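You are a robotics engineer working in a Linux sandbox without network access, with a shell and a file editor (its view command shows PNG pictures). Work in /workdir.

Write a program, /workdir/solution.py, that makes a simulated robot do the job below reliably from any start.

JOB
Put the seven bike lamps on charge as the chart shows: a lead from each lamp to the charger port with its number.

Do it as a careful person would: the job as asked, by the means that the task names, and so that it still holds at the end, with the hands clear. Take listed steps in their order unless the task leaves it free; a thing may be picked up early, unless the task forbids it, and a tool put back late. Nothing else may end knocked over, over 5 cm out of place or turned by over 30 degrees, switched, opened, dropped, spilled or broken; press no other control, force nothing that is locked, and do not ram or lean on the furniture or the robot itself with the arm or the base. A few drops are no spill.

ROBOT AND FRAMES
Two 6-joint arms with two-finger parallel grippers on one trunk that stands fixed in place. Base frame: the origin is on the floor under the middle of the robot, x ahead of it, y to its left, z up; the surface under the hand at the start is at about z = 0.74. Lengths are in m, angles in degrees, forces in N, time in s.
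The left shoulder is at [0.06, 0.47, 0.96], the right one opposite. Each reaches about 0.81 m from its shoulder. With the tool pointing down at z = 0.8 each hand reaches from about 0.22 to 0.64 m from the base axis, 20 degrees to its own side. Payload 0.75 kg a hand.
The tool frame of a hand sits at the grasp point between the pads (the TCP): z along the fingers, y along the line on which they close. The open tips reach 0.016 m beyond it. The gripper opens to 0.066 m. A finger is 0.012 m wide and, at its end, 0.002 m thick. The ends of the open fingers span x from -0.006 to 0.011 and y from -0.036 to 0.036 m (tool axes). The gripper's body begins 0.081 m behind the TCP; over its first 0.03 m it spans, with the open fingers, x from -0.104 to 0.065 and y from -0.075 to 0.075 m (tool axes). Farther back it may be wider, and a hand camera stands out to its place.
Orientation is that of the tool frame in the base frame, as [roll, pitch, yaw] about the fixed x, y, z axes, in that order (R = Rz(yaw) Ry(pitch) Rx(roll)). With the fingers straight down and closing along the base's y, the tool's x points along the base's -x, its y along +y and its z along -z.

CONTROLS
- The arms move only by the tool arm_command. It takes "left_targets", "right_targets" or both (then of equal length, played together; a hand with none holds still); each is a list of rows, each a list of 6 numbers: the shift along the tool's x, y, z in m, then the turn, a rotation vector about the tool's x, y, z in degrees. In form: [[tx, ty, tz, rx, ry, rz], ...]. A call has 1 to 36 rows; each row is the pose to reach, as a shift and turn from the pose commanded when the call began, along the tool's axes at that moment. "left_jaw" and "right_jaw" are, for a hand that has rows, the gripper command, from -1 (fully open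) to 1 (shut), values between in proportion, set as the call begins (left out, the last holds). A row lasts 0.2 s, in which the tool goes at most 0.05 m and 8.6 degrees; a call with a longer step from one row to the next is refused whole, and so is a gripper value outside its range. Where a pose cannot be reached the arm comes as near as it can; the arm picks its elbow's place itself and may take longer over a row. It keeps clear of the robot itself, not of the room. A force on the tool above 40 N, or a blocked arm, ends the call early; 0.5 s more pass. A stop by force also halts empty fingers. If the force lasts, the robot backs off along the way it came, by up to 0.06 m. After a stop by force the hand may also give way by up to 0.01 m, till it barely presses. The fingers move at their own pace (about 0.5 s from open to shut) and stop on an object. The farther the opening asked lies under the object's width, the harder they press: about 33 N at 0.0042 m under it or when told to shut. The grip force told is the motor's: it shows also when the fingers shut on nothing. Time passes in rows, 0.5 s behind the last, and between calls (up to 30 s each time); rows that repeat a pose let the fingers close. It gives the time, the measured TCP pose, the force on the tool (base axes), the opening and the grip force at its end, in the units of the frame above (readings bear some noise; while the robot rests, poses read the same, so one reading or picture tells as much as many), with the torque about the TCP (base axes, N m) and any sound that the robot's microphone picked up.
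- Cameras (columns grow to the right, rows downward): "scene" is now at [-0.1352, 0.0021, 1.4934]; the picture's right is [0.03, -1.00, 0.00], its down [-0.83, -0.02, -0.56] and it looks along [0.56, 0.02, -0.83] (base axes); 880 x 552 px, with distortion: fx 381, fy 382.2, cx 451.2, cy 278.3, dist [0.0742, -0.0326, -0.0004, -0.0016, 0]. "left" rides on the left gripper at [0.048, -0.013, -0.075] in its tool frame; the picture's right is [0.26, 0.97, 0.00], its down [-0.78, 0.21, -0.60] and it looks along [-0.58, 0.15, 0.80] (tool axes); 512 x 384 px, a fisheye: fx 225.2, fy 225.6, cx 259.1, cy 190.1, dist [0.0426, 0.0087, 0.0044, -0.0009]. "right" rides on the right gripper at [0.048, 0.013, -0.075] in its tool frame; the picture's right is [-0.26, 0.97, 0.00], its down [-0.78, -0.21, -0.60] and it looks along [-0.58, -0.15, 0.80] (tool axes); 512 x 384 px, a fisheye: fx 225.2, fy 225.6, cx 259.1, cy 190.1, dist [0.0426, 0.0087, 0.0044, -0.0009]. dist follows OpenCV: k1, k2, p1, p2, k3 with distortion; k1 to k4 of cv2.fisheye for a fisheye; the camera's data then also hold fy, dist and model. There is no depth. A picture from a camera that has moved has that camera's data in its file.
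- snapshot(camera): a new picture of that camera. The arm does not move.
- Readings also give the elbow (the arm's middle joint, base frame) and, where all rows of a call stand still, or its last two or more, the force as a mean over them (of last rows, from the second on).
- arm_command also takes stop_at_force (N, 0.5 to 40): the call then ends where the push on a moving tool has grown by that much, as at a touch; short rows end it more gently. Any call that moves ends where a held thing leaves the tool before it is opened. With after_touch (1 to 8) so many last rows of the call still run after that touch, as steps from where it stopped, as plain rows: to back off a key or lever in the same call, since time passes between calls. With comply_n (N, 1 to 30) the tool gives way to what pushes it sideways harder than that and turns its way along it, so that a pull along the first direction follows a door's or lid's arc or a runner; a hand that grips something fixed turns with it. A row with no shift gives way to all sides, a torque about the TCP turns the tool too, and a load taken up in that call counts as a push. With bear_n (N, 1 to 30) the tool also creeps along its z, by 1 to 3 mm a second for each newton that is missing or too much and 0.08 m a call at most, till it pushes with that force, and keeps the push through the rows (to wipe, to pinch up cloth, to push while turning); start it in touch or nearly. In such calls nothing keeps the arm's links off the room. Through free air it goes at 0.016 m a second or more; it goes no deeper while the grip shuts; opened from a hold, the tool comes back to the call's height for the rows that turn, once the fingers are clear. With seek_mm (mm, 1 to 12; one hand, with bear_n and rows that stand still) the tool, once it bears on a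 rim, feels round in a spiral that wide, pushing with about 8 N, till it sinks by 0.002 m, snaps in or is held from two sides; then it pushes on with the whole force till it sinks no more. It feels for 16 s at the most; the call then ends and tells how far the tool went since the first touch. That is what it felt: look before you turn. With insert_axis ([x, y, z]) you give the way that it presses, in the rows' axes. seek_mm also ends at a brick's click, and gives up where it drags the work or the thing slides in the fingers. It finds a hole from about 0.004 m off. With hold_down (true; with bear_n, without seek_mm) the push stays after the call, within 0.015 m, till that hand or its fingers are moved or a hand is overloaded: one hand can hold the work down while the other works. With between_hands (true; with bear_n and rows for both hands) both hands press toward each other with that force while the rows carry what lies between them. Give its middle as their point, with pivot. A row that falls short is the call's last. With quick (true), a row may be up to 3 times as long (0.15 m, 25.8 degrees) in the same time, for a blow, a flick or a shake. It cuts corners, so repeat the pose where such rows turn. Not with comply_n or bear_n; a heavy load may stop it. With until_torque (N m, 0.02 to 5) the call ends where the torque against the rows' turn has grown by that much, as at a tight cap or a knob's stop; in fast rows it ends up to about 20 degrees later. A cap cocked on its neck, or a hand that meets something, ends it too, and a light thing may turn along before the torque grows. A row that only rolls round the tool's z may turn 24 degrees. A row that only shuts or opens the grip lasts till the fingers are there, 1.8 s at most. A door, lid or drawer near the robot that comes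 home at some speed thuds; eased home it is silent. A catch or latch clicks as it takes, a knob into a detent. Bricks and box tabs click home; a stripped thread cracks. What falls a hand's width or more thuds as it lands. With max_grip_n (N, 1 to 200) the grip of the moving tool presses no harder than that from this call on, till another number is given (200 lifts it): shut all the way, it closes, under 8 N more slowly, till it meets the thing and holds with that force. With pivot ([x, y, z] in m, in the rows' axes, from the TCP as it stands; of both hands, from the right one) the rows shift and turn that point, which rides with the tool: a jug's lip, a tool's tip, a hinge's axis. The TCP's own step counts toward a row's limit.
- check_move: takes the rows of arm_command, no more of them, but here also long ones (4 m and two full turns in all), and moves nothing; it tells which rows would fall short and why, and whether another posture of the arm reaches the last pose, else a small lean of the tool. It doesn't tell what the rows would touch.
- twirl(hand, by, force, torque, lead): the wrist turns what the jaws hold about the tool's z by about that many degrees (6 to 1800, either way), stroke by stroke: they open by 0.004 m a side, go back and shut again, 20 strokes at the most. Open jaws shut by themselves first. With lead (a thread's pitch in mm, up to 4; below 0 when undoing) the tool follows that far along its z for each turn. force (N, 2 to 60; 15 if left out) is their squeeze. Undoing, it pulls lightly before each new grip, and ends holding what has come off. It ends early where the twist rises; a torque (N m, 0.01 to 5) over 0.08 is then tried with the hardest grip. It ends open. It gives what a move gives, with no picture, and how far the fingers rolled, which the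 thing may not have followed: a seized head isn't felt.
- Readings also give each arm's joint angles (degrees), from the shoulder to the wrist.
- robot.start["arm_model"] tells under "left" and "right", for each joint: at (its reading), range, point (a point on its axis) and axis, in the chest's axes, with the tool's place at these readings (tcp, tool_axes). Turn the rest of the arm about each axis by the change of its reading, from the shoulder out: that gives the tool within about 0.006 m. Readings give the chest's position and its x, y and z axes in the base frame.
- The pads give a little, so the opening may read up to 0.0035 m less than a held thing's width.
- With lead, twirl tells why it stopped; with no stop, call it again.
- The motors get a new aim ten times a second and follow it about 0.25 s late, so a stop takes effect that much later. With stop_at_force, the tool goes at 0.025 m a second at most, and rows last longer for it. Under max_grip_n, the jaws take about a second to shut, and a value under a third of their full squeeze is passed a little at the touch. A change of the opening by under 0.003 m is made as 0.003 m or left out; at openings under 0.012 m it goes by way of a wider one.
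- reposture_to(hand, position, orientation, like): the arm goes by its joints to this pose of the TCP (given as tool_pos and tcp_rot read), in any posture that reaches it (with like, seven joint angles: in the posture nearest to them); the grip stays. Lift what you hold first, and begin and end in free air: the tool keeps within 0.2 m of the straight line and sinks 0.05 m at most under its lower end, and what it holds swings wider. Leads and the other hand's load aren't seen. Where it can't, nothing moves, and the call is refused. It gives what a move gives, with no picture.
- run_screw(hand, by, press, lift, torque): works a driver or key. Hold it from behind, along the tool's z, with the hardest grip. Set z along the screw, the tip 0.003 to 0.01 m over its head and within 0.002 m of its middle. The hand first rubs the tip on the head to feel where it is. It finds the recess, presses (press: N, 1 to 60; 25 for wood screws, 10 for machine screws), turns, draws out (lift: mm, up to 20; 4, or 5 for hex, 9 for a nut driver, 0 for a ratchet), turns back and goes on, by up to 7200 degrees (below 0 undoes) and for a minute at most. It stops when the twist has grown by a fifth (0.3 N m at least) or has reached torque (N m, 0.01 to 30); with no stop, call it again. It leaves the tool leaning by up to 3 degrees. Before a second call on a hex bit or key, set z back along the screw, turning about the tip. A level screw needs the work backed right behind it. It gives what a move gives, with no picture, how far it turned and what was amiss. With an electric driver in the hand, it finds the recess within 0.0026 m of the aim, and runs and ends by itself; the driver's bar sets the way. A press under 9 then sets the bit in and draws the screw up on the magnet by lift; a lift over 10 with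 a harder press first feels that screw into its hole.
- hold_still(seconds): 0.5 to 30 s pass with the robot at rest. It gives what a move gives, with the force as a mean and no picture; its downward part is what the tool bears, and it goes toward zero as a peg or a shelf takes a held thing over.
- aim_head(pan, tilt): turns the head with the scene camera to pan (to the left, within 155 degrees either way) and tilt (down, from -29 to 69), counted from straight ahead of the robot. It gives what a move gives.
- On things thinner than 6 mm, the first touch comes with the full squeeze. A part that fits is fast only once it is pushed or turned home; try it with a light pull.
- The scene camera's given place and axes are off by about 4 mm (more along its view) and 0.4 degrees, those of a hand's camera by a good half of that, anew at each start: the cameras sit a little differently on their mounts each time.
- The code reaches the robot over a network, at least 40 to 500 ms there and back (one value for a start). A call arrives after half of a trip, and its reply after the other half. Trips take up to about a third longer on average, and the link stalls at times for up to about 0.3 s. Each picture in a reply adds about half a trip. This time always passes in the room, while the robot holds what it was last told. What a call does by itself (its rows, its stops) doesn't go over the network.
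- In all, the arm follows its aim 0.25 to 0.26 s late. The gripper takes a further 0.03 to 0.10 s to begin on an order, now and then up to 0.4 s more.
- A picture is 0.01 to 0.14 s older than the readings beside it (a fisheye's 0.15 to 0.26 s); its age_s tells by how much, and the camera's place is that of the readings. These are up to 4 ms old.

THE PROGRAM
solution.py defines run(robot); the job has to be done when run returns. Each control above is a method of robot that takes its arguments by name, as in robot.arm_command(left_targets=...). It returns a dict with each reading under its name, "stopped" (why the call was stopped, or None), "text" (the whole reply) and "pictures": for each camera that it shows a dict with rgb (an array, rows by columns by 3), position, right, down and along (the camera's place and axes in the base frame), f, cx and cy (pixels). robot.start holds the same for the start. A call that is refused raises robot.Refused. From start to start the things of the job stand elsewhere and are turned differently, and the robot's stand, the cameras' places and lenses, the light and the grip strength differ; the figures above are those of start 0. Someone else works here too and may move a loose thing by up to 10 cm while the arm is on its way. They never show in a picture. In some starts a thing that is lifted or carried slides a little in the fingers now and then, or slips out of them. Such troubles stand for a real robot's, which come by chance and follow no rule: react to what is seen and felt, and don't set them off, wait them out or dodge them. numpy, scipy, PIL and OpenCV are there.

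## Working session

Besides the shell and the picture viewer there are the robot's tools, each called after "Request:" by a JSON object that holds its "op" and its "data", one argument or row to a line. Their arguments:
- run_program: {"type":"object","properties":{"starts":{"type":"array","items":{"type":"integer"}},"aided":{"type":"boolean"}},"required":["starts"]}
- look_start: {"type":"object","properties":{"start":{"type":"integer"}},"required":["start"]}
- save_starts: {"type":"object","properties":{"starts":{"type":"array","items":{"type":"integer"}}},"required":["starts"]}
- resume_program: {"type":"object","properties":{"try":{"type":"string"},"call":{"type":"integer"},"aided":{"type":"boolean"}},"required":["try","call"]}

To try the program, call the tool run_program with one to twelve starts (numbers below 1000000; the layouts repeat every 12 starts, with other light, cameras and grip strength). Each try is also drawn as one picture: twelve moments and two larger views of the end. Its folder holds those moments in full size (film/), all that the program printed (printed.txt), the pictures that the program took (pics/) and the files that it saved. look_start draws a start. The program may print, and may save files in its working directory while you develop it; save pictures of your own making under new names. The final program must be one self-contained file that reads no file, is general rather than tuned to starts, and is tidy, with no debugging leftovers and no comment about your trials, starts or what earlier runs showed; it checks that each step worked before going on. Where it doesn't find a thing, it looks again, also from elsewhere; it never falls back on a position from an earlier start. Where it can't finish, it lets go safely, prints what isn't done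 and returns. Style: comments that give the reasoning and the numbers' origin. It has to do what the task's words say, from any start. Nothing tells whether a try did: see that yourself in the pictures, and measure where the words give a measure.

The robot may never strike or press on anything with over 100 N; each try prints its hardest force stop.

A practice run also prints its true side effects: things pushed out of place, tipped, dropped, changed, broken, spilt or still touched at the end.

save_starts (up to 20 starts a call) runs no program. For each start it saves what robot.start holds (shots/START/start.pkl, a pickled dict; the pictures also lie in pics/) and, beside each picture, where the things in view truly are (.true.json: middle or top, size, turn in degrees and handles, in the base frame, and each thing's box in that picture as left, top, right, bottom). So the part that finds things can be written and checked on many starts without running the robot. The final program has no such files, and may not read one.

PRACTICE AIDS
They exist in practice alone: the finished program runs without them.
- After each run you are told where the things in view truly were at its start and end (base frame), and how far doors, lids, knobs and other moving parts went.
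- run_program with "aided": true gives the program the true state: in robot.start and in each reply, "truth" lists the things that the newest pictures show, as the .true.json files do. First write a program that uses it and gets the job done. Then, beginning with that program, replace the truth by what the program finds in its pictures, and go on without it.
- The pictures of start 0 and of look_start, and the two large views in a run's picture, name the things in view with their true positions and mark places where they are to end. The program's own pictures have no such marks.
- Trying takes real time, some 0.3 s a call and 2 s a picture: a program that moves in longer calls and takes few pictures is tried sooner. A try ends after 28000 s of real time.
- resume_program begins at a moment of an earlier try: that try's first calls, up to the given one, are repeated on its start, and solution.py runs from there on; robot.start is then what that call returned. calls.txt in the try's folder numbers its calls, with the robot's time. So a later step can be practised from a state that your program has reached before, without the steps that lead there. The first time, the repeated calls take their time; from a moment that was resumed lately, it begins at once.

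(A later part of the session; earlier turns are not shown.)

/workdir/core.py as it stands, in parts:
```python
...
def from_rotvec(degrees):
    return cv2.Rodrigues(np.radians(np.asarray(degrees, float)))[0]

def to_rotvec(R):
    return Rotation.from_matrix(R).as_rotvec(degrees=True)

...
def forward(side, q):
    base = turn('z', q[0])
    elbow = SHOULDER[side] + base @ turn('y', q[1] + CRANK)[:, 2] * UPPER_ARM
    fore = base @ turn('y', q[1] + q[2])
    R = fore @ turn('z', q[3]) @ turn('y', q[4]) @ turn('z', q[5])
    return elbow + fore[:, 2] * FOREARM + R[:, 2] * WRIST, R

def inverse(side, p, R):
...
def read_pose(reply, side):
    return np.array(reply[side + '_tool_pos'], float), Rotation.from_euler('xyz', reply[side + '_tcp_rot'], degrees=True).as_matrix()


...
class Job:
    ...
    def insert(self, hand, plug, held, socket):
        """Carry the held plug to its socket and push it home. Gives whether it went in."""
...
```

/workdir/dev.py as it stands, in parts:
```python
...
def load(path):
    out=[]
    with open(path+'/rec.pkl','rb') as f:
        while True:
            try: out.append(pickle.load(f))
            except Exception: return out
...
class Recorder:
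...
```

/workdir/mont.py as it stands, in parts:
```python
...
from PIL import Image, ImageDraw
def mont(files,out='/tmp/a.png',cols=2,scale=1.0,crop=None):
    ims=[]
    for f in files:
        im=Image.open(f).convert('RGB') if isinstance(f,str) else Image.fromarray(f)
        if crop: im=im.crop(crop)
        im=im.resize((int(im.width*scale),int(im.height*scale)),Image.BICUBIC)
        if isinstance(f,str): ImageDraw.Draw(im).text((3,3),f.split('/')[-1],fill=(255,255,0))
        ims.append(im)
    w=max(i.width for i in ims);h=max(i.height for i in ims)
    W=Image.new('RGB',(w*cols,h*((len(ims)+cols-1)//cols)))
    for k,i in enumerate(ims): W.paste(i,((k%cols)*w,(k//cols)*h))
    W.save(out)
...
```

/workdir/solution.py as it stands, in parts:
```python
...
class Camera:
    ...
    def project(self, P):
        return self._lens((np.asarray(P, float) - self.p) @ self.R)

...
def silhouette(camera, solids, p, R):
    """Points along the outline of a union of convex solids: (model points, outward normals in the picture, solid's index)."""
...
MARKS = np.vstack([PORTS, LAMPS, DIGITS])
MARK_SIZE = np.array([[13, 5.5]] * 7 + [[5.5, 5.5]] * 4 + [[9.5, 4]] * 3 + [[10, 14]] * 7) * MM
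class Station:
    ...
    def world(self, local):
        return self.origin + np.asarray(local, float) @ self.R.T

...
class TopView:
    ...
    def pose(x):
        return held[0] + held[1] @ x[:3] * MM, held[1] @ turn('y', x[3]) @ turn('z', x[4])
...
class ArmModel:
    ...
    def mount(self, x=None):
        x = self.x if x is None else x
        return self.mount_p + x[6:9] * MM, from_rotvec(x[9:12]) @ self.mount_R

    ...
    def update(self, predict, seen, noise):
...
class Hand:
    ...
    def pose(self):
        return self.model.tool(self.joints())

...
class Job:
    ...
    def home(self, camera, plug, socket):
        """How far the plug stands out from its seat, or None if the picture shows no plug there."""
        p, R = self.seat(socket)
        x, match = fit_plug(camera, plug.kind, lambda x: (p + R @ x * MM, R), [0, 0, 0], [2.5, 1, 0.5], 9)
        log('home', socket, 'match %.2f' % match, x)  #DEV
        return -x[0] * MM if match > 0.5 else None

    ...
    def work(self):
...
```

```bash
cd /workdir && sed -n '/^  36 /,/^  75 /p' runs/012_start24/log.txt | cut -c1-150 | grep -v creep; sed -n '/^ 263 /,/^ 312 /p' runs/012_start24/log.txt | cut -c1-150 | grep -v creep; cat > /tmp/tx.py <<'E'
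import sys; sys.path.insert(0,'/workdir')
import dev, collections,re
r=dev.load('runs/012_start24')
for i in (46,59,72,92,205,226,247,273,286,446):
    name,k,rep,dt=r[i]; print(i,rep['stopped'], k['insert_axis'])
print(r[46][2]['text'])
E
python /tmp/tx.py
```

```text
  36 take off [-0.3  0.8  0.7] dz -0.6 gap 16.7
  38    held white wide match 0.95 [-0.2 -0.1  0.   0.2  0.2]
  38 standoff 0 [25.4  1.6  0.6] [0, 1, 5, 13, 15, 19]
  43    held white wide match 0.96 [-0.1 -0.  -0.  -0.3 -0. ]
  43 near [ 3.  -0.   0.6] [1, 3, 12, 13]
  45    held white wide match 0.96 [-0.  -0.   0.  -0.2  0. ]
  45 touch [-0.  -1.1 -0.2] [1, 2, 3, 12, 13]
  46 STOP right stopped in row 3 (right hand): it sank and bears again, or is held from two sides; the commanded pose is now the measured one
  46 push 12 NO [-3.8  0.  -0.1] [0.0044, -0.0026, 0.001] [3.4, 3.8, 4.8] 6.8s
  47 push 20 NO [-4.3  0.8  0.1] None [-33.8, -17.8, 0.5] 3.8s
  48 STOP right stopped in row 3 (right hand): the force on the tool passed its limit at 40 N (the readings are from after the stop); the commanded po
  48 push 30 NO [-4.3 -0.7  0.5] None [2.9, 3.1, 5.5] 1.2s
  51    held white wide match 0.94 [-0.4  0.1 -0.1 -0.9 -0.2]
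  51 standoff 1 [26.4  0.3 -7.2] [0, 1, 5, 13, 15, 19]
  56    held white wide match 0.96 [ 0.1  0.  -0.  -0.1 -0.1]
  56 near [ 3.8  0.2 -0.4] [1, 2, 12, 13, 15]
  58    held white wide match 0.96 [-0.1  0.  -0.  -0.3 -0.1]
  58 touch [-0.1 -0.7  0.4] [1, 2, 3, 12, 13]
  59 push 12 NO [-4.1  1.2 -0. ] [0.0049, -0.0033, 0.0017] [-6.1, 12.8, 0.4] 10.8s
  60 STOP right stopped in row 4 (right hand): the arm was blocked (hand on something outside); the commanded pose is now the measured one
  60 push 20 NO [-3.7 -0.3  0.4] None [3.5, 5.0, 4.8] 1.5s
  61 STOP right stopped in row 13 (right hand): the force on the tool passed its limit at 40 N (the readings are from after the stop); the commanded p
  61 push 30 NO [-2.  -0.3  0.7] None [5.6, 4.9, 6.2] 3.3s
  64    held white wide match 0.95 [-0.   0.  -0.  -0.2 -0.1]
  64 standoff 2 [25.6 -0.3 -3.8] [0, 1, 5, 13, 15, 19]
  69    held white wide match 0.96 [ 0.  -0.  -0.   0.1 -0. ]
  69 near [ 3.8 -0.9  0.2] [1, 3, 12, 13, 15]
  71    held white wide match 0.96 [-0.2  0.  -0.  -0.4 -0.1]
  71 touch [-0.2 -0.4  0.2] [1, 2, 3, 12, 13]
  72 STOP right stopped in row 3 (right hand): it sank and bears again, or is held from two sides; the commanded pose is now the measured one
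  72 push 12 snap [-6.5  0.1 -0.2] [0.0056, -0.0012, 0.0012] [-1.3, -1.9, -5.7] 9.4s
  75 home 5 match 0.85 [-1.  -2.3 -0. ]
 263 take off [-0.9 -1.4 -0.1] dz 0.3 gap 10.1
 265    held round match 0.78 [0.1 0.  0.  0.3 0.5]
 265 standoff 0 [24.6  0.7 -1.8] [0, 1, 3, 10, 15, 16, 17]
 270    held round match 0.77 [ 0.1  0.2  0.3 -1.3  0.2]
 270 near [ 3.5  0.2 -0.4] [0, 1, 3, 7, 14, 15, 16]
 272    held round match 0.74 [ 0.   0.   0.1 -0.8  0.1]
 272 touch [-1.4 -0.2 -0.2] [0, 1, 3, 7, 8, 14, 15, 16]
 273 STOP left stopped in row 3 (left hand): it sank and bears again, or is held from two sides; the commanded pose is now the measured one
 273 push 12 NO [-5.4 -0.3 -0.2] [0.0019, 0.0007, 0.0008] [-4.0, 3.4, 3.6] 11.3s
 274 push 20 NO [-6.   0.6  0.6] None [-30.7, 5.5, -5.4] 3.7s
 275 STOP left stopped in row 5 (left hand): the force on the tool passed its limit at 40 N (the readings are from after the stop); the commanded pose
 275 push 30 NO [-5.7  0.3  0.4] None [-2.9, 2.1, 6.6] 1.6s
 278    held round match 0.80 [-0.4 -0.  -0.1  0.7  0.1]
 278 standoff 1 [24.1  0.9 -1.2] [0, 1, 3, 7, 10, 15, 16, 17]
 283    held round match 0.77 [0.  0.1 0.  0.2 0.4]
 283 near [3.3 0.3 0. ] [0, 1, 3, 7, 14, 15, 16]
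 285    held round match 0.76 [-0.1  0.1  0.   0.  -0. ]
 285 touch [-1.4 -0.4 -0.1] [0, 1, 3, 7, 8, 14, 15, 16]
 286 STOP left stopped in row 3 (left hand): it sank and bears again, or is held from two sides; the commanded pose is now the measured one
 286 push 12 NO [-4.9 -0.5 -2. ] [0.0015, 0.0011, 0.0026] [-4.2, 2.3, 4.0] 15.2s
 287 push 20 NO [-5.5  0.4 -1. ] None [-32.5, 4.7, -1.9] 3.8s
 288 STOP left stopped in row 5 (left hand): the force on the tool passed its limit at 40 N (the readings are from after the stop); the commanded pose
 288 push 30 NO [-5.   0.3 -1.3] None [-4.5, 2.7, 5.0] 1.6s
 291    held round match 0.79 [-0.1 -0.1 -0.3  5.  -0.1]
 291 standoff 2 [25.9 -0.   2. ] [0, 1, 3, 7, 10, 15, 16, 17]
 296    held round match 0.72 [-0.3  0.   0.   0.8 -0.2]
 296 near [ 3.2 -0.5 -2.1] [0, 1, 3, 7, 8, 14, 15, 16]
 299    held round match 0.80 [-0.  -0.  -0.1  0.5  0.1]
 299 standoff 3 [25.8  3.6  0.7] [0, 1, 3, 4, 7, 10, 15, 16, 17]
 304    held round match 0.74 [0.1 0.1 0.1 0.2 0. ]
 304 near [5.1 0.1 0.1] [0, 1, 3, 7, 8, 14, 15, 16]
 306    held round match 0.73 [-0.2  0.   0.   1.1  0.1]
 306 touch [-1.4 -0.4 -0. ] [0, 1, 3, 7, 8, 14, 15, 16]
 307 STOP left stopped in row 3 (left hand): it sank and bears again, or is held from two sides; the commanded pose is now the measured one
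 307 push 12 NO [-5.8 -0.5  0.3] [0.0027, 0.0005, 0.0008] [-3.8, 3.0, 4.9] 15.4s
 308 push 20 NO [-6.3  0.3  1.4] None [-30.4, 5.2, -3.6] 3.8s
 309 STOP left stopped in row 6 (left hand): the force on the tool passed its limit at 40 N (the readings are from after the stop); the commanded pose
 309 push 30 NO [-5.9  0.1  1. ] None [-4.6, 2.8, 5.9] 1.8s
 312    held round match 0.80 [-0.1 -0.  -0.1  0.7  0.1]
46 stopped in row 3 (right hand): it sank and bears again, or is held from two sides; the commanded pose is now the measured one [-0.8275440947247749, -0.560891106076693, 0.02391523385243783]
59 None [-0.8277289034320942, -0.561125379213293, 0.0017807935986403941]
72 stopped in row 3 (right hand): it sank and bears again, or is held from two sides; the commanded pose is now the measured one [-0.8243723664486349, -0.5660345104210934, -0.0038903018175312017]
92 stopped in row 3 (right hand): it sank and bears again, or is held from two sides; the commanded pose is now the measured one [-0.8590040542917566, -0.4929216517049595, -0.1383484007525191]
205 stopped in row 3 (right hand): it sank and bears again, or is held from two sides; the commanded pose is now the measured one [-0.868740340335588, -0.4794301604669136, -0.12424549210444857]
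226 None [-0.8268249664478867, 0.5578678287377821, 0.0717214090620339]
247 None [-0.8009405868693663, 0.5630202460339778, 0.20372132647613012]
273 stopped in row 3 (left hand): it sank and bears again, or is held from two sides; the commanded pose is now the measured one [-0.8694316093557096, 0.4636226241096466, -0.1707124455534107]
286 stopped in row 3 (left hand): it sank and bears again, or is held from two sides; the commanded pose is now the measured one [-0.8613746326924844, 0.47842693209131626, -0.17070856101431675]
446 None [-0.869357508044491, 0.46535475187848124, -0.1663204079804698]
time: 81.0
left_tool_pos: [0.3229, 0.37, 0.9355]
left_tcp_rot: [-174.7, -1.2, -172.7]
left_wrist_force: [1.9, 0.1, 0.6]
left_mean force: [1.14, -0.42, -0.59]
left_torque: [0.01, 0.11, -0.01]
left_finger_gap: 0.066
left_grip_force: 0.0
left_joint angles: [17.0, -9.9, 0.0, 125.9, 6.0, 63.1, 21.7]
left_elbow: [0.067, 0.4678, 1.2661]
right_tool_pos: [0.5013, -0.0493, 0.7853]
right_tcp_rot: [177.8, 15.1, -174.5]
right_wrist_force: [3.4, 3.8, 4.8]
right_mean force: [-10.98, -3.98, 0.96]
right_torque: [-0.12, 0.02, -0.09]
right_finger_gap: 0.0167
right_grip_force: 32.9
right_joint angles: [46.3, 55.9, 0.0, 53.7, -9.5, 57.7, 44.6]
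right_elbow: [0.255, -0.266, 1.079]
right joints allow a turn about the tool's z of: [130.0, -220.0]
the right tool went since the first touch: [0.0044, -0.0026, 0.001]
chest position: [-0.0003, 0.0, 0.96]
chest axes: [[1.0, 0.0, 0.0002], [0.0, 1.0, 0.0], [-0.0002, 0.0, 1.0]]
head pan, tilt: [11.3, 47.3]
stopped in row 3 (right hand): it sank and bears again, or is held from two sides; the commanded pose is now the measured one
```

```bash
cd /workdir && cat t2.py mont.py; cat > /tmp/rp.py <<'E'
"""Replay a recorded run through a solution file, capturing the placed cameras of sight()/home()."""
import sys, pickle, importlib.util; sys.path.insert(0,'/workdir')
import numpy as np, dev
def replay(d, upto, sol=None):
    spec=importlib.util.spec_from_file_location('sol', sol or d+'/solution.py'); m=importlib.util.module_from_spec(spec); sys.modules['sol']=m; spec.loader.exec_module(m)
    rec=dev.Recorder(None,replay=d,upto=upto,save=False); dev.REC[0]=rec
    out={}
    L=m.Hand.look
    def look(s,*a,**k):
        c=L(s,*a,**k); out[rec.n]=dict(cam=c,tool=s.pose(),marks=s.marks,side=s.side,mount=s.model.mount(),x=s.model.x.copy()); return c
    m.Hand.look=look
    S=m.Job.sight
    def sight(s,hand,plug,held,socket):
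        h=S(s,hand,plug,held,socket); out[rec.n].update(held=h,kind=plug.kind,socket=socket); return h
    m.Job.sight=sight
    job=m.Job(rec)
    try: job.work()
    except (dev.Stop,m.GiveUp): pass
    return m,job,out,rec
E
cat > /tmp/a1.py <<'E'
import sys; sys.path.insert(0,'/tmp')
from rp import *
import cv2
m,job,out,rec=replay('/workdir/runs/012_start24',310)
st=job.station
def tile(n,Z=5,W=60):
    o=out[n]; c=o['cam']; s=o.get('socket',None)
    if s is None: s={75:5,208:11,250:2}[n]
    ctr=c.project(st.world(m.MARKS[s]+[-0.008,0,0])); x0,y0=int(ctr[0]-W),int(ctr[1]-W)
    im=cv2.warpAffine(c.rgb,np.float32([[Z,0,-x0*Z+Z/2-.5],[0,Z,-y0*Z+Z/2-.5]]),(2*W*Z,2*W*Z),flags=cv2.INTER_CUBIC)
    def dots(P,col):
        for u in c.project(P): cv2.circle(im,(int((u[0]-x0+.5)*Z),int((u[1]-y0+.5)*Z)),1,col,-1)
    for k in range(14):
        w,h=m.MARK_SIZE[k]/2
        dots(st.world(m.MARKS[k]+np.array([[0,a*w,b*h] for a in (-1,0,1) for b in (-1,0,1)])),(255,0,0))
    if o.get('held') is not None:
        p,R=o['tool']; h=o['held']; k=o['kind']; P,RR=p+R@h[0],R@h[1]
        pts,_,_=m.silhouette(c,k.solids,P,RR); dots(P+pts[::2]@RR.T,(0,255,0))
        w=k.width*0.335; dots(P+(k.tip+np.array([[0,a*w,b*0.00225] for a in (-1,0,1) for b in (-1,1)]))@RR.T,(255,255,0))
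    cv2.putText(im,str(n),(5,20),0,0.7,(255,255,0),2); return im
ims=[tile(n,4,55) for n in (43,45,75,91,204,208,272,285,250)]
cv2.imwrite('/tmp/a.png',np.vstack([np.hstack(ims[i:i+3]) for i in (0,3,6)])[...,::-1])
pickle.dump({n:{k:v for k,v in o.items() if k not in('cam','kind')} for n,o in out.items()},open('/tmp/o.pkl','wb'))
E
time python /tmp/a1.py
```

```text
from core import *; import dev; from mont import mont
np.set_printoptions(precision=1,suppress=True,linewidth=200)
TRUE=Station(0.5205,0.010,0)
def replay(d,st=TRUE):
    R=dev.load(d); s=R[0][2]; M={}; out={}; n={}; pq={}; last=s
    for side in ('left','right'):
        M[side]=ArmModel(side,s); M[side].see_fingers(Camera(s['pictures'][side]),s[side+'_finger_gap']); n[side]=0
    for i,e in enumerate(R):
        if e[0]=='arm_command' and isinstance(e[2],dict): last=e[2]
        if e[0]=='snapshot' and e[1]['camera']!='scene':
            side=e[1]['camera']; m=M[side]; c=Camera(e[2]['pictures'][side]); q=m.joints_of(c)
            if side in pq: m.moved(np.exp(-np.abs(pq[side]-q).max()/25)*0.95)
            pq[side]=q; k=m.register(c,q,st,(),9 if not n[side] else 1); n[side]+=len(k)
            out[i]=dict(cam=m.camera(c,q),tool=m.tool(q),marks=k,truth=e[2].get('truth'),side=side,x=m.x.copy(),gap=last[side+'_finger_gap'],mount=m.mount())
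    return out,R
def overlay(o,st=TRUE):
    im=cv2.resize((255*(o['cam'].rgb/255.)**0.7).astype(np.uint8),None,fx=2,fy=2,interpolation=cv2.INTER_CUBIC)
    for i,u in enumerate(o['cam'].project(st.world(MARKS))): cv2.circle(im,tuple(np.round(u*2+.5).astype(int)),3,(0,255,0) if i in o['marks'] else (255,0,0),1)
    return im[::-1,::-1].copy()
if __name__=='__main__':
    ims=[]
    for d in ('009_start15','009_start12'):
        out,R=replay('runs/'+d)
        for i,o in out.items(): print(i,o['marks'],o['x'][:15])
        if d.endswith('15'): ims+=[overlay(out[i]) for i in (5,7,9,18)]
    mont(ims,cols=2,scale=0.75)
import sys
from PIL import Image, ImageDraw
def mont(files,out='/tmp/a.png',cols=2,scale=1.0,crop=None):
    ims=[]
    for f in files:
        im=Image.open(f).convert('RGB') if isinstance(f,str) else Image.fromarray(f)
        if crop: im=im.crop(crop)
        im=im.resize((int(im.width*scale),int(im.height*scale)),Image.BICUBIC)
        if isinstance(f,str): ImageDraw.Draw(im).text((3,3),f.split('/')[-1],fill=(255,255,0))
        ims.append(im)
    w=max(i.width for i in ims);h=max(i.height for i in ims)
    W=Image.new('RGB',(w*cols,h*((len(ims)+cols-1)//cols)))
    for k,i in enumerate(ims): W.paste(i,((k%cols)*w,(k//cols)*h))
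    W.save(out)
if __name__=='__main__':
    mont(sys.argv[3:],cols=int(sys.argv[1]),scale=float(sys.argv[2]))
real	0m26.617s
user	0m25.322s
sys	0m2.378s
```

View /tmp/a.png

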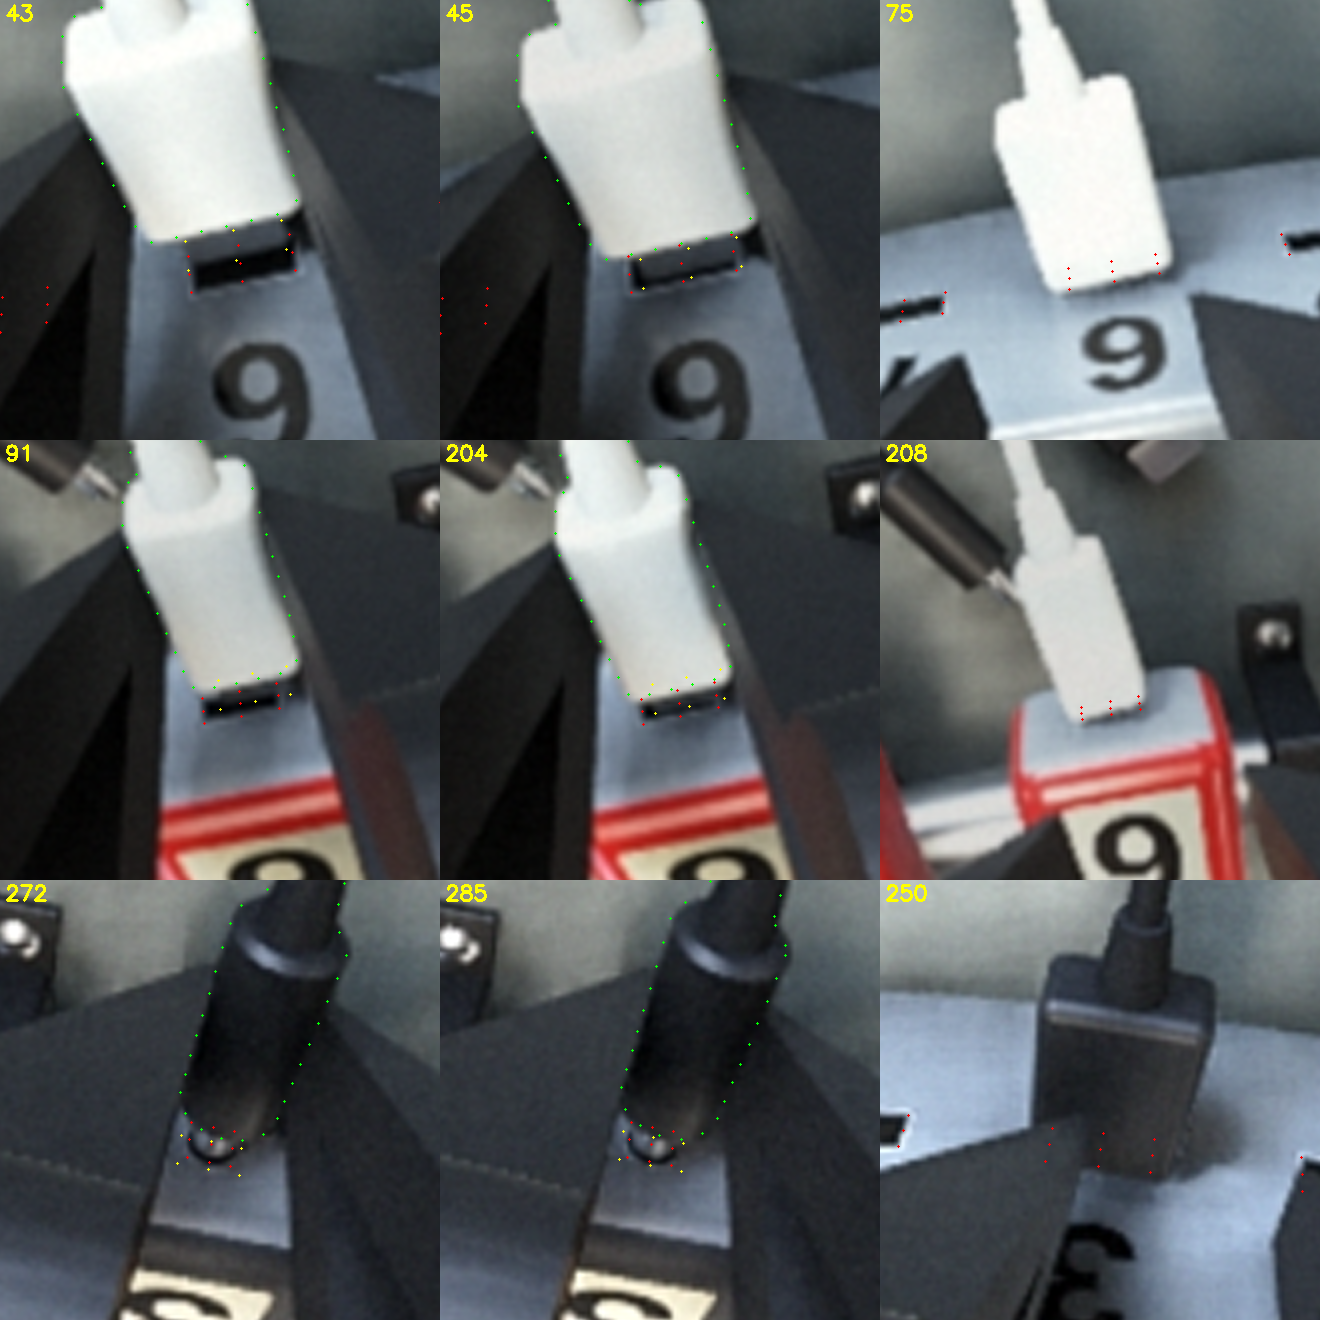

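```bash
cd /workdir && cat > /tmp/tx.py <<'E'
import sys,glob; sys.path.insert(0,'/workdir')
import dev, numpy as np
from core import read_pose, inverse
np.set_printoptions(precision=1,suppress=True,linewidth=220)
for d in sorted(glob.glob('runs/009*')+glob.glob('runs/010*')+glob.glob('runs/011*')):
    r=dev.load(d); last=r[0][2]; real=sim=0
    for i,(name,k,rep,dt) in enumerate(r):
        if name=='arm_command' and isinstance(rep,dict):
            real+=dt; sim+=rep['time']-last['time']
            if 'bear_n' in k:
                side='left' if 'left_targets' in k else 'right'
                a,b=read_pose(last,side),read_pose(rep,side)
                print(d[5:],i,side,k.get('seek_mm'),k['bear_n'],'snap' if 'snap' in rep['text'] else '-   ',(rep['stopped'] or '')[28:45],'moved',(b[0]-a[0])*1e3,'touch',np.array(rep.get('the %s tool went since the first touch'%side,[0,0,0]))*1e3,'F',rep[side+'_wrist_force'],rep.get(side+'_mean force'),'%.1f'%(rep['time']-last['time']),'y=%.0f'%(a[0][1]*1e3))
            last=rep
    print('   rate %.1f'%(real/sim))
r=dev.load('runs/012_start24'); last=0
out=[]
for i,(name,k,rep,dt) in enumerate(r):
    if name=='arm_command' and isinstance(rep,dict): out.append((rep['time']-last,dt)); last=rep['time']
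out=np.array(out); print([round(c[:,1].sum()/c[:,0].sum(),1) for c in np.array_split(out,40)])
E
python /tmp/tx.py; python - <<'E'
import sys; sys.path.insert(0,'/workdir')
import dev
r=dev.load('/workdir/runs/012_start24'); print(r[0][2].keys()); print(r[0][2]['text'][:200])
E
```

```text
009_start12 23 left 3 12 snap : it sank and bea moved [12.3 -1.9 -1.4] touch [ 9.3  0.6 -0.4] F [-2.7, 3.3, -2.5] [-13.67, 7.33, 2.73] 15.3 y=82
   rate 5.2
009_start13 23 left 3 12 snap : it sank and bea moved [13.6 -0.8 -1. ] touch [ 6.5 -0.3 -0.7] F [-0.4, 1.3, 2.7] [-13.06, 4.46, 3.18] 11.8 y=248
   rate 5.6
   rate 3.4
009_start15 23 left 3 12 -     moved [ 3.6 -3.3 -9.8] touch [ 0.9  0.6 -7.4] F [-19.4, 7.9, -2.3] [-11.64, 3.1, 0.78] 11.2 y=61
   rate 6.0
009_start16 23 left 3 12 snap : it sank and bea moved [11.5  0.  -0.8] touch [ 5.4  0.  -0.3] F [-3.4, 2.1, 5.3] [-11.9, 4.28, 3.92] 7.5 y=249
   rate 6.3
009_start17 23 right 3 12 -     moved [80.7  2.8  0.3] touch [0. 0. 0.] F [-3.5, -1.7, 0.2] [-3.72, -2.81, 0.16] 12.8 y=-170
   rate 3.6
010_start24 57 left 3 15 snap : it sank and bea moved [11.8 -2.5  0.7] touch [ 8.7  0.4 -0.5] F [-4.7, 6.0, -3.8] [-14.46, 8.68, 3.44] 11.1 y=51
   rate 5.1
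010_start25 57 left 3 15 snap : it sank and bea moved [12.4  1.1  1.4] touch [9.  1.4 0.5] F [-4.4, 6.2, -3.9] [-14.39, 7.75, 3.63] 12.1 y=38
   rate 4.5
010_start26 57 left 3 15 -     moved [  1.7 -11.5  -6.8] touch [ 0.1 -6.4 -4.9] F [-3.1, -4.8, 1.3] [-11.49, 4.24, 3.72] 9.9 y=36
   rate 4.8
010_start27 57 left 3 15 -     moved [ 5.3 -2.6 -1.1] touch [0.9 2.1 2.2] F [-17.1, 6.2, 0.6] [-12.32, 3.02, 2.93] 17.9 y=30
   rate 5.1
010_start28 57 left 3 15 snap : it sank and bea moved [13.5  0.3  0.3] touch [ 9.4  1.4 -0.3] F [-0.3, -0.3, 5.2] [-12.66, 7.16, 3.32] 11.3 y=40
   rate 4.8
010_start29 57 left 3 15 snap : it sank and bea moved [11.5  1.   0.1] touch [9.  0.9 0. ] F [-3.4, 6.1, -3.8] [-13.77, 8.38, 4.16] 10.6 y=41
   rate 4.7
010_start30 57 left 3 15 -     moved [ 4.8 -2.4 -1.9] touch [1.4 3.2 0.2] F [-13.4, 1.8, -1.6] [-12.23, 1.89, 3.02] 18.4 y=46
   rate 4.2
010_start31 57 left 3 15 -    : it sank and bea moved [11.  -1.7  0.5] touch [ 5.8 -0.3  0.9] F [-5.6, 7.2, -2.8] [-14.26, 9.2, 0.16] 15.8 y=36
   rate 4.7
   rate 2.7
   rate 2.7
[np.float64(6.1), np.float64(12.3), np.float64(10.8), np.float64(12.4), np.float64(11.0), np.float64(9.4), np.float64(10.9), np.float64(10.0), np.float64(11.2), np.float64(4.8), np.float64(5.4), np.float64(4.5), np.float64(4.5), np.float64(5.9), np.float64(9.7), np.float64(8.0), np.float64(9.7), np.float64(4.9), np.float64(4.9), np.float64(7.1), np.float64(9.3), np.float64(6.6), np.float64(5.3), np.float64(7.3), np.float64(10.6), np.float64(7.4), np.float64(6.0), np.float64(7.9), np.float64(8.8), np.float64(6.3), np.float64(6.7), np.float64(8.4), np.float64(7.2), np.float64(6.9), np.float64(6.7), np.float64(9.1), np.float64(7.9), np.float64(4.9), np.float64(5.8), np.float64(3.2)]
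dict_keys(['stopped', 'text', 'time', 'left_tool_pos', 'left_tcp_rot', 'left_wrist_force', 'left_torque', 'left_finger_gap', 'left_grip_force', 'left_joint angles', 'left_elbow', 'right_tool_pos', 'right_tcp_rot', 'right_wrist_force', 'right_torque', 'right_finger_gap', 'right_grip_force', 'right_joint angles', 'right_elbow', 'chest position', 'chest axes', 'head pan, tilt', 'pictures', 'arm_model'])
time: 0.0
left_tool_pos: [0.3582, 0.2144, 0.9946]
left_tcp_rot: [179.5, -0.6, 179.9]
left_wrist_force: [-0.4, 0.1, -0.5]
left_torque: [-0.02, 0.01, 0.0]
left_finger_gap: 0.066
left_grip_force: 0.1
lef
```

```bash
cd /workdir && cat > /tmp/k1.py <<'E'
import sys,glob; sys.path.insert(0,'/workdir')
import dev, numpy as np
from core import *
np.set_printoptions(precision=2,suppress=True,linewidth=220)
def jac(side,q):
    p,R=forward(side,q); J=[]
    for d in np.eye(6)*0.01:
        p2,R2=forward(side,q+d); J.append(np.r_[p2-p,np.radians(to_rotvec(R2@R.T))]/np.radians(0.01))
    return np.array(J).T
def walk(d):
    r=dev.load(d); aim={s:read_pose(r[0][2],s) for s in('left','right')}; known={s:True for s in aim}; last=r[0][2]
    for i,(name,k,rep,dt) in enumerate(r):
        if name=='arm_command' and isinstance(rep,dict):
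            side='left' if 'left_targets' in k else 'right'
            a0=aim[side]; row=np.array(k[side+'_targets'][-1]); aim[side]=(a0[0]+a0[1]@row[:3],a0[1]@from_rotvec(row[3:]))
            k0=known[side]
            if rep['stopped']: aim[side]=read_pose(rep,side); known[side]=True
            elif 'bear_n' in k: known[side]=False
            q=inverse(side,*read_pose(rep,side)); tau=-jac(side,q).T@np.r_[rep[side+'_wrist_force'],rep[side+'_torque']]
            yield dict(i=i,side=side,k=k,rep=rep,q=q,tau=tau,aim=aim[side],known=known[side],a0=a0,k0=k0,last=last); last=rep
if __name__=='__main__':
    L=[];T=[]
    for d in ['runs/012_start24','runs/012_start29']+glob.glob('runs/00[78]*'):
        try:
            for e in walk(d):
                if e['known'] and not e['rep']['stopped']: L.append(inverse(e['side'],*e['aim'])-e['q']); T.append(e['tau'])
        except Exception as x: print(d,x)
    L,T=np.array(L),np.array(T); print(len(L)); G=[];B=[]
    for j in range(6):
        ok=np.abs(L[:,j])<6
        A=np.c_[L[ok,j],np.ones(ok.sum())]; c=np.linalg.lstsq(A,T[ok,j],rcond=None)[0]
        print(j,'Nm/deg %.3f'%c[0],'deg/Nm %.3f'%(1/c[0]),'off %.2f'%c[1],'res %.3f'%(T[ok,j]-A@c).std(),'lag range',np.percentile(L[ok,j],[1,25,75,99])); G.append(c)
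    G=np.array(G)
    for d in ['runs/012_start24']+sorted(glob.glob('runs/010*')):
        n=0
        for e in walk(d):
            if 'bear_n' in e['k'] and not e['rep']['stopped'] and e['k0']:
                lag=(e['tau']-G[:,1])/G[:,0]; p,R=forward(e['side'],e['q']+lag)
                print(d[-2:],e['i'],e['k']['bear_n'],e['k'].get('seek_mm'),'lag',lag,'aim moved',(p-e['a0'][0])*1e3,'rot',to_rotvec(R@e['a0'][1].T),'axis',e['a0'][1]@e['k']['insert_axis'],'read moved',(read_pose(e['rep'],e['side'])[0]-read_pose(e['last'],e['side'])[0])*1e3)
                n+=1
                if n>9: break
E
python /tmp/k1.py
```

```text
751
0 Nm/deg 0.576 deg/Nm 1.737 off 0.06 res 0.385 lag range [-0.55 -0.14  0.14  0.89]
1 Nm/deg 0.302 deg/Nm 3.306 off -0.20 res 1.017 lag range [-1.58  0.27  0.89  1.45]
2 Nm/deg 1.326 deg/Nm 0.754 off -0.23 res 1.023 lag range [-1.8  -0.87 -0.19  1.1 ]
3 Nm/deg 0.020 deg/Nm 48.782 off -0.01 res 0.180 lag range [-1.21 -0.18  0.37  1.11]
4 Nm/deg -0.176 deg/Nm -5.689 off -0.60 res 0.782 lag range [-0.89 -0.08  0.5   1.32]
5 Nm/deg -0.005 deg/Nm -220.616 off 0.00 res 0.027 lag range [-1.   -0.25  0.32  1.3 ]
24 47 20 None lag [ -10.56  -19.52   -7.36 -118.38   37.46   59.26] aim moved [  35.05 -290.67  525.05] rot [ -39.35 -109.34  -70.71] axis [ 0.81 -0.54  0.23] read moved [ 2.4 -1.4  1.2]
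24 59 12 3 lag [ -14.56    3.61    1.18 -112.2    -8.59  -19.73] aim moved [ 242.44 -183.44  175.2 ] rot [-98.77 -41.95  53.29] axis [ 0.81 -0.54  0.23] read moved [ 6.8 -5.1  3. ]
24 226 12 3 lag [ 13.84   7.06   1.57 105.89  -9.51  -0.11] aim moved [228.96 164.07 112.51] rot [ 76.39 -49.01 -44.71] axis [0.73 0.67 0.14] read moved [5.8 2.4 1.7]
24 228 30 None lag [  14.1   -12.96   -5.11  124.34   22.99 -156.05] aim moved [123.47 274.14 473.9 ] rot [ -72.08 -125.96   69.3 ] axis [0.73 0.67 0.13] read moved [ 1.1 -1.2  1.5]
24 247 12 3 lag [12.81 -9.03 -1.4  90.91 -4.36 16.28] aim moved [202.51 111.98 282.91] rot [ 72.3  -52.31 -39.84] axis [0.72 0.68 0.15] read moved [9.5 1.3 1.3]
24 274 20 None lag [ 10.08 -23.68  -8.61 102.37  30.58 -23.69] aim moved [ 51.29 283.89 488.15] rot [ 78.59 -57.79  28.52] axis [0.74 0.59 0.32] read moved [ 1.6 -2.   1.9]
24 287 20 None lag [ 11.43 -18.03  -8.19 112.42  31.59 -35.44] aim moved [ 74.66 278.39 468.66] rot [ 82.59 -66.69  30.56] axis [0.74 0.59 0.32] read moved [ 1.6 -2.   1.7]
24 308 20 None lag [ 10.01 -19.94  -8.21 113.59  27.79 -33.81] aim moved [ 86.56 223.57 495.14] rot [ 74.48 -74.61  19.21] axis [0.74 0.58 0.34] read moved [ 1.5 -2.3  1.6]
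24 321 20 None lag [ 10.57 -21.24  -8.26 113.87  27.25 -33.21] aim moved [ 82.68 230.53 502.81] rot [ 74.88 -74.07  18.97] axis [0.73 0.58 0.35] read moved [ 1.6 -2.3  1.4]
24 334 20 None lag [ 11.06 -23.29  -8.19 119.24  25.36 -36.69] aim moved [ 73.33 222.47 533.23] rot [ 73.97 -81.14  17.76] axis [0.73 0.59 0.35] read moved [ 1.4 -2.3  1.7]
26 57 15 3 lag [ 5.89  3.85  0.74 43.78 -5.75 -2.63] aim moved [128.57  76.97  23.52] rot [ 26.43 -28.27 -12.59] axis [1. 0. 0.] read moved [  1.7 -11.5  -6.8]
27 57 15 3 lag [ 8.18 -8.09 -3.28 85.9  13.76 -5.86] aim moved [163.97 152.87 317.07] rot [ 55.57 -61.48   1.99] axis [1. 0. 0.] read moved [ 5.3 -2.6 -1.1]
30 57 15 3 lag [ 8.65 -8.8  -2.39 90.21  7.15 18.88] aim moved [171.33 155.92 332.15] rot [ 79.19 -51.3  -15.53] axis [ 1. -0. -0.] read moved [ 4.8 -2.4 -1.9]
```

```bash
cd /workdir && cat > /tmp/k2.py <<'E'
import sys; sys.path.insert(0,'/tmp')
from k1 import *
for d in sorted(glob.glob('runs/00[6789]*')+glob.glob('runs/01[012]*')):
    try:
        for e in walk(d):
            F=np.array(e['rep'][e['side']+'_wrist_force'])
            if e['known'] and not e['rep']['stopped'] and np.linalg.norm(F)>7.5 and 'bear_n' not in e['k']:
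                lag=inverse(e['side'],*e['aim'])-e['q']
                if np.abs(lag).max()<8: print(d[5:],e['i'],e['side'][0],'F',F,'d',(e['aim'][0]-read_pose(e['rep'],e['side'])[0])*1e3,'lag',lag,'tau',e['tau'])
    except Exception as x: print(d,x)
E
python /tmp/k2.py | cut -c1-210 | head -60; python - <<'E'
import sys; sys.path.insert(0,'/workdir')
import dev
r=dev.load('/workdir/runs/012_start24'); print(r[0][2]['arm_model']['right'])
E
```

```text
006_start10 12 l F [-9.2  7.3 10.2] d [ 2.22 -1.44 -4.55] lag [ 0.27  0.85 -0.52 -0.72 -0.7   0.5 ] tau [ 0.52  2.54 -2.16  0.22 -1.65 -0.07]
006_start10 14 l F [-5.1  2.9  6.1] d [ 2.92  2.56 -4.55] lag [ 0.64  0.67 -0.22 -0.77 -0.48  0.7 ] tau [ 0.66  1.77 -0.77  0.21 -0.74  0.02]
006_start10 24 l F [-6.9  6.3  1.9] d [ 4.03 -0.34  1.31] lag [ 0.39  0.22 -0.71 -0.42 -0.03  0.22] tau [ 0.17 -0.49 -2.34  0.25 -1.6  -0.02]
006_start10 26 l F [-9.2  6.   2.1] d [8.66 2.75 2.76] lag [ 0.85  0.1  -0.67 -0.05 -0.3   0.41] tau [ 1.22 -0.66 -2.71  0.59 -1.82  0.  ]
006_start10 28 l F [-13.2   7.8   2. ] d [13.65  5.51  4.2 ] lag [ 1.34  0.04 -0.77  0.18 -0.57  0.46] tau [ 2.13 -1.46 -3.98  0.94 -2.54 -0.01]
006_start10 30 l F [-15.5   9.2   2.7] d [18.66  8.72  5.11] lag [ 1.84  0.05 -0.87  0.47 -0.8   0.47] tau [ 2.49 -1.59 -4.59  1.14 -3.06  0.02]
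006_start10 32 l F [-17.4   9.5   3. ] d [23.31 12.02  6.14] lag [ 2.31  0.07 -1.06  0.7  -0.82  0.52] tau [ 3.18 -1.69 -4.9   1.38 -3.31  0.04]
006_start10 34 l F [-21.   12.1   3.7] d [27.99 15.22  7.78] lag [ 2.83 -0.09 -1.02  0.78 -1.12  0.71] tau [ 3.58 -2.16 -6.01  1.55 -4.18  0.07]
006_start10 42 l F [-7.5  6.8  6. ] d [ 1.88 -0.34 -3.94] lag [ 0.27  0.36  0.1  -0.37 -1.05 -0.1 ] tau [ 0.28  1.08 -1.96  0.26 -2.06 -0.02]
006_start10 44 l F [-5.2  4.2  4.6] d [ 0.58  1.26 -4.34] lag [ 0.27  0.26  0.39 -0.36 -0.85  0.06] tau [ 0.4   1.19 -0.98  0.23 -1.22 -0.  ]
006_start10 54 l F [-9.1  3.8  1.7] d [6.02 1.87 0.67] lag [ 0.54  0.4  -0.87  0.02  0.05  0.47] tau [ 0.4  -0.65 -3.15  0.25 -1.77  0.04]
006_start10 56 l F [-12.9   5.4   0.7] d [10.04  2.33  3.95] lag [ 0.77  0.1  -0.99  0.25 -0.44  0.64] tau [ 0.52 -1.93 -5.05  0.43 -2.7   0.09]
006_start10 58 l F [-15.8   6.5  -0.3] d [14.69  3.57  6.18] lag [ 1.1  -0.04 -1.16  0.49 -1.03  0.78] tau [ 0.74 -2.97 -6.47  0.56 -3.34  0.07]
006_start10 60 l F [-18.1   5.3  -1.6] d [18.45  4.4   8.77] lag [ 1.35 -0.18 -1.44  0.64 -1.25  0.88] tau [ 1.76 -3.91 -7.35  0.91 -3.64  0.09]
006_start10 62 l F [-17.    4.5  -3.5] d [17.69  5.41  9.36] lag [ 1.36 -0.33 -1.29  0.7  -1.1   0.45] tau [ 1.86 -4.66 -7.32  0.98 -3.42  0.08]
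006_start10 64 l F [-25.5   9.2   2.1] d [22.42  5.29  9.43] lag [ 1.62 -0.13 -1.62  0.71 -1.91  0.86] tau [ 1.68 -3.49 -9.36  0.98 -5.2   0.16]
006_start14 24 l F [-6.8  5.7  1.2] d [ 5.1   3.7  -1.19] lag [ 0.57  0.34 -0.39  0.15  0.03  0.14] tau [ 0.35 -0.78 -2.35  0.31 -1.52  0.02]
006_start14 26 l F [-9.7  6.1  2.2] d [ 9.93  6.62 -0.03] lag [ 1.12  0.22 -0.33  0.24 -0.42  0.64] tau [ 1.36 -0.59 -2.71  0.66 -1.84  0.06]
006_start14 28 l F [-13.1   7.5   2.7] d [14.64  9.92  1.88] lag [ 1.63  0.01 -0.23  0.44 -0.7   0.72] tau [ 2.2  -0.99 -3.63  0.97 -2.47  0.05]
006_start14 30 l F [-14.    7.7   2.3] d [19.53 12.67  2.88] lag [ 2.11  0.12 -0.6   0.6  -0.69  0.83] tau [ 2.51 -1.36 -3.94  1.1  -2.62  0.06]
006_start14 32 l F [-16.8   8.9   3. ] d [24.39 16.35  5.  ] lag [ 2.61 -0.11 -0.46  0.9  -0.95  1.17] tau [ 3.15 -1.51 -4.56  1.34 -3.15  0.11]
006_start14 34 l F [-18.9   9.4   2.7] d [29.06 18.01  5.58] lag [ 3.01  0.26 -1.29  0.92 -0.68  1.27] tau [ 3.84 -2.   -5.15  1.58 -3.45  0.12]
006_start14 36 l F [-5.2  5.3  1.9] d [ 0.86  0.61 -1.12] lag [ 0.03  0.24 -0.23  0.23  0.1   0.01] tau [-0.29 -0.02 -1.47  0.11 -1.19  0.05]
006_start14 56 l F [-9.9  3.5  2.2] d [8.15 3.43 0.62] lag [ 0.63  0.4  -0.78  0.72 -0.41  0.  ] tau [ 0.77 -0.51 -3.21  0.32 -1.88 -0.01]
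006_start14 58 l F [-14.4   4.9   1. ] d [12.67  4.48  4.05] lag [ 0.97  0.18 -1.1   0.83 -0.66  0.24] tau [ 1.13 -1.96 -5.34  0.57 -2.89  0.06]
006_start14 60 l F [-16.8   5.6  -0.5] d [16.39  5.23  6.85] lag [ 1.24  0.02 -1.42  0.85 -0.8   0.51] tau [ 1.38 -3.14 -6.64  0.75 -3.4   0.07]
006_start14 62 l F [-18.    4.2  -2.3] d [19.87  6.81 10.15] lag [ 1.52 -0.21 -1.68  1.06 -0.79  0.38] tau [ 2.24 -4.1  -7.19  1.05 -3.44  0.1 ]
006_start14 64 l F [-11.7   3.5   0.6] d [11.52  8.35  3.  ] lag [ 1.21  0.15 -0.83  0.91 -0.41 -0.18] tau [ 1.16 -1.5  -4.05  0.5  -2.16  0.01]
007_start14 28 l F [-5.6  6.   0.7] d [-0.1  0.2 -0.4] lag [ 0.01 -0.07  0.21  0.01 -0.14 -0.02] tau [-0.39 -0.84 -1.69 -0.04 -1.55  0.01]
008_start14 24 r F [-18.4 -17.2  18.5] d [ -4.97   8.96 -10.  ] lag [ 1.    1.45 -0.37  1.53 -0.84 -1.03] tau [ 1.69  6.22 -2.87  1.47 -1.94 -0.01]
008_start14 25 l F [-7.2  7.3  4.2] d [ 2.21  1.09 -2.72] lag [ 0.22  0.39 -0.17  0.16 -0.31  0.02] tau [-0.22  0.74 -1.88  0.07 -1.71  0.04]
008_start14 28 l F [-10.7   8.2   4.6] d [ 8.08  4.9  -1.07] lag [ 0.89  0.14  0.09  0.33 -1.    0.49] tau [ 0.8   0.41 -2.73  0.42 -2.25  0.05]
008_start14 31 l F [-7.9  7.   2.9] d [ 2.24  2.09 -2.06] lag [ 0.38 -0.02  0.49 -0.08 -0.89  0.33] tau [ 0.2  -0.06 -2.35  0.25 -1.79  0.03]
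008_start14 34 l F [-8.8  6.7  1.3] d [ 8.1   5.16 -0.33] lag [ 0.97  0.12 -0.09  0.04 -0.68  0.48] tau [ 0.68 -1.09 -2.99  0.51 -1.91  0.05]
008_start14 40 l F [-7.9  4.9  1.2] d [7.79 4.13 1.47] lag [ 0.9   0.12 -0.49 -0.17 -0.18  0.55] tau [ 1.12 -0.83 -2.43  0.54 -1.52 -0.01]
008_start14 43 l F [-6.2  5.1  0.4] d [ 2.21  2.42 -1.63] lag [ 0.38  0.01  0.32 -0.09 -0.56  0.24] tau [ 0.33 -1.04 -2.3   0.34 -1.37  0.03]
008_start14 46 l F [-8.7  6.2  1.3] d [ 8.51  6.66 -0.38] lag [ 1.06  0.03  0.12  0.16 -0.69  0.37] tau [ 0.85 -1.01 -2.87  0.54 -1.86  0.05]
008_start14 48 l F [ 4.6 -5.7 -3. ] d [ 1.38 -1.89 12.47] lag [ 0.01 -1.79  1.11  0.14 -0.93 -0.21] tau [ 0.46 -0.48  1.41  0.06  1.23  0.01]
008_start14 49 l F [-6.9  6.5  4.4] d [ 1.95  1.32 -2.72] lag [ 0.3   0.24  0.1  -0.13 -0.59  0.28] tau [ 0.03  1.   -1.53  0.07 -1.51  0.02]
008_start14 52 l F [-10.    7.1   3.6] d [ 7.71  4.69 -1.13] lag [ 0.92  0.19 -0.06  0.03 -0.81  0.91] tau [ 0.96  0.05 -2.62  0.5  -2.    0.07]
008_start14 54 l F [ 6.2 -5.9 -1.2] d [-0.57 -3.92  9.73] lag [-0.24 -1.27  0.59 -0.1  -0.53 -0.05] tau [-0.08  0.79  2.37 -0.27  1.43  0.  ]
009_start12 12 l F [-12.6  11.3  17.4] d [ 0.51 -2.2  -7.25] lag [-0.02  1.04 -0.16 -0.04 -1.36 -0.53] tau [ 0.2   4.99 -2.42  0.17 -2.56 -0.11]
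009_start12 13 l F [-7.5  6.9 11. ] d [ 1.41  4.1  -7.15] lag [ 0.55  0.76  0.26 -0.14 -0.87  0.04] tau [-0.04  3.21 -1.37  0.05 -1.63  0.02]
009_start13 12 l F [-5.8  3.6  9.2] d [ 0.87  2.84 -8.42] lag [ 0.27  1.02 -0.19  0.11 -0.36 -0.07] tau [ 0.54  3.2  -0.26  0.2  -1.5  -0.  ]
009_start13 13 l F [-7.4  6.5 12. ] d [ 1.27  1.54 -8.12] lag [ 0.23  0.96 -0.13  0.07 -0.75 -0.09] tau [ 0.01  4.13 -0.56 -0.03 -2.02 -0.06]
009_start15 12 l F [-8.9  7.2 14.9] d [ 0.57 -1.1  -6.99] lag [ 0.09  0.98 -0.11  0.38 -1.17 -0.51] tau [ 0.71  4.53 -1.12  0.23 -1.66 -0.09]
009_start15 13 l F [-5.9  5.7 11.7] d [-0.33 -0.3  -7.19] lag [ 0.05  0.94  0.    0.3  -1.01 -0.5 ] tau [ 0.06  3.54 -0.77  0.1  -1.46 -0.02]
009_start15 20 l F [-5.   5.6  1.3] d [ 1.38  0.07 -1.52] lag [ 0.15  0.25 -0.16 -0.09 -0.26  0.26] tau [-0.34 -0.42 -1.86  0.11 -1.29  0.03]
009_start16 12 l F [-9.3 10.1 16.7] d [ 2.42  1.03 -8.18] lag [ 0.31  1.04 -0.02  0.04 -1.28 -0.15] tau [ 0.35  5.13 -1.48  0.14 -2.51 -0.09]
009_start16 13 l F [-7.8  7.9 15.3] d [ 3.02  2.83 -8.18] lag [ 0.48  0.99  0.05  0.1  -1.08 -0.22] tau [ 0.43  4.96 -0.81  0.11 -2.05 -0.03]
010_start24 46 l F [-8.9  4.   9.3] d [ 2.93  0.46 -4.01] lag [ 0.21  0.83 -0.46  0.73 -0.46 -0.3 ] tau [ 0.38  1.95 -2.14  0.21 -1.6   0.03]
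010_start24 47 l F [-4.5  3.5  5.7] d [ 0.63 -1.24 -3.91] lag [-0.06  0.69 -0.25  0.32 -0.53 -0.3 ] tau [-0.33  1.25 -1.21 -0.03 -1.   -0.05]
010_start24 53 l F [-4.9  6.1  1.8] d [ 1.38  0.61 -0.6 ] lag [ 0.18 -0.18  0.55 -0.01 -0.87  0.2 ] tau [-0.51 -0.2  -1.69 -0.06 -1.35 -0.02]
010_start24 55 l F [-5.5  5.9  0.4] d [ 1.54  1.15 -0.  ] lag [ 0.28 -0.03  0.03 -0.36 -0.16  0.64] tau [-0.29 -1.07 -2.17  0.1  -1.44  0.04]
010_start24 60 l F [ 6.6 -7.1 -2.7] d [ 0.77  0.37 11.62] lag [ 0.11 -1.43  0.61 -0.11  0.14  0.08] tau [ 0.35 -0.07  1.79  0.07  1.97  0.01]
010_start25 27 l F [-5.6  5.7 -0.9] d [ 1.98 -0.42  0.45] lag [ 0.17  0.2  -0.44 -0.11  0.01  0.2 ] tau [ 0.14 -0.69 -2.08  0.26 -1.48  0.03]
010_start25 31 l F [-6.7  3.5  6.4] d [ 1.94 -0.47 -3.59] lag [ 0.24  0.66 -0.38 -0.61 -0.48  0.56] tau [ 0.32  1.37 -1.63  0.13 -1.37 -0.04]
010_start25 46 l F [-6.9  3.   7.4] d [ 2.19 -1.46 -3.51] lag [ 0.04  0.79 -0.55 -0.26 -0.44  0.63] tau [ 0.1   1.74 -1.48  0.09 -1.1   0.07]
010_start25 55 l F [-5.1  6.3  1.4] d [ 0.15 -1.32 -0.11] lag [ 0.05 -0.02  0.06 -0.36 -0.44  0.02] tau [-0.51 -0.54 -1.85  0.03 -1.47 -0.02]
010_start26 31 l F [-5.6  3.2  7.5] d [ 0.35  0.2  -4.45] lag [ 0.16  0.57  0.07 -0.27 -0.81  0.34] tau [ 0.28  1.95 -1.05  0.16 -1.19  0.07]
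{'at': [53.79, 25.17, 0.0, 66.9, 0.06, 88.86, 53.54], 'range': [[-175.0, 175.0], [-104.0, 70.0], [0.0, 0.0], [2.0, 178.0], [-175.0, 175.0], [-105.0, 126.0], [-175.0, 175.0]], 'point': [[0.06, -0.47, -0.0481], [0.06, -0.47, 0.0], [0.06, -0.47, 0.0], [0.1672, -0.3236, 0.2462], [0.2853, -0.1623, 0.239], [0.3443, -0.0816, 0.2353], [0.3432, -0.083, 0.1306]], 'axis': [[0.0, 0.0, 1.0], [-0.8069, 0.5907, 0.0], [0.0, 0.0, 0.0], [-0.8069, 0.5907, 0.0], [0.5903, 0.8064, -0.0361], [-0.8069, 0.5907, 0.001], [-0.0104, -0.0125, -0.9999]], 'slides': [False, False, False, False, False, False, False], 'tcp': [0.3423, -0.0841, 0.0356], 'tool_axes': [[-0.9999, -0.0035, 0.0097], [-0.0036, 0.9999, -0.0125], [-0.0096, -0.0125, -0.9999]]}Exception ignored on flushing sys.stdout:
BrokenPipeError: [Errno 32] Broken pipe
```

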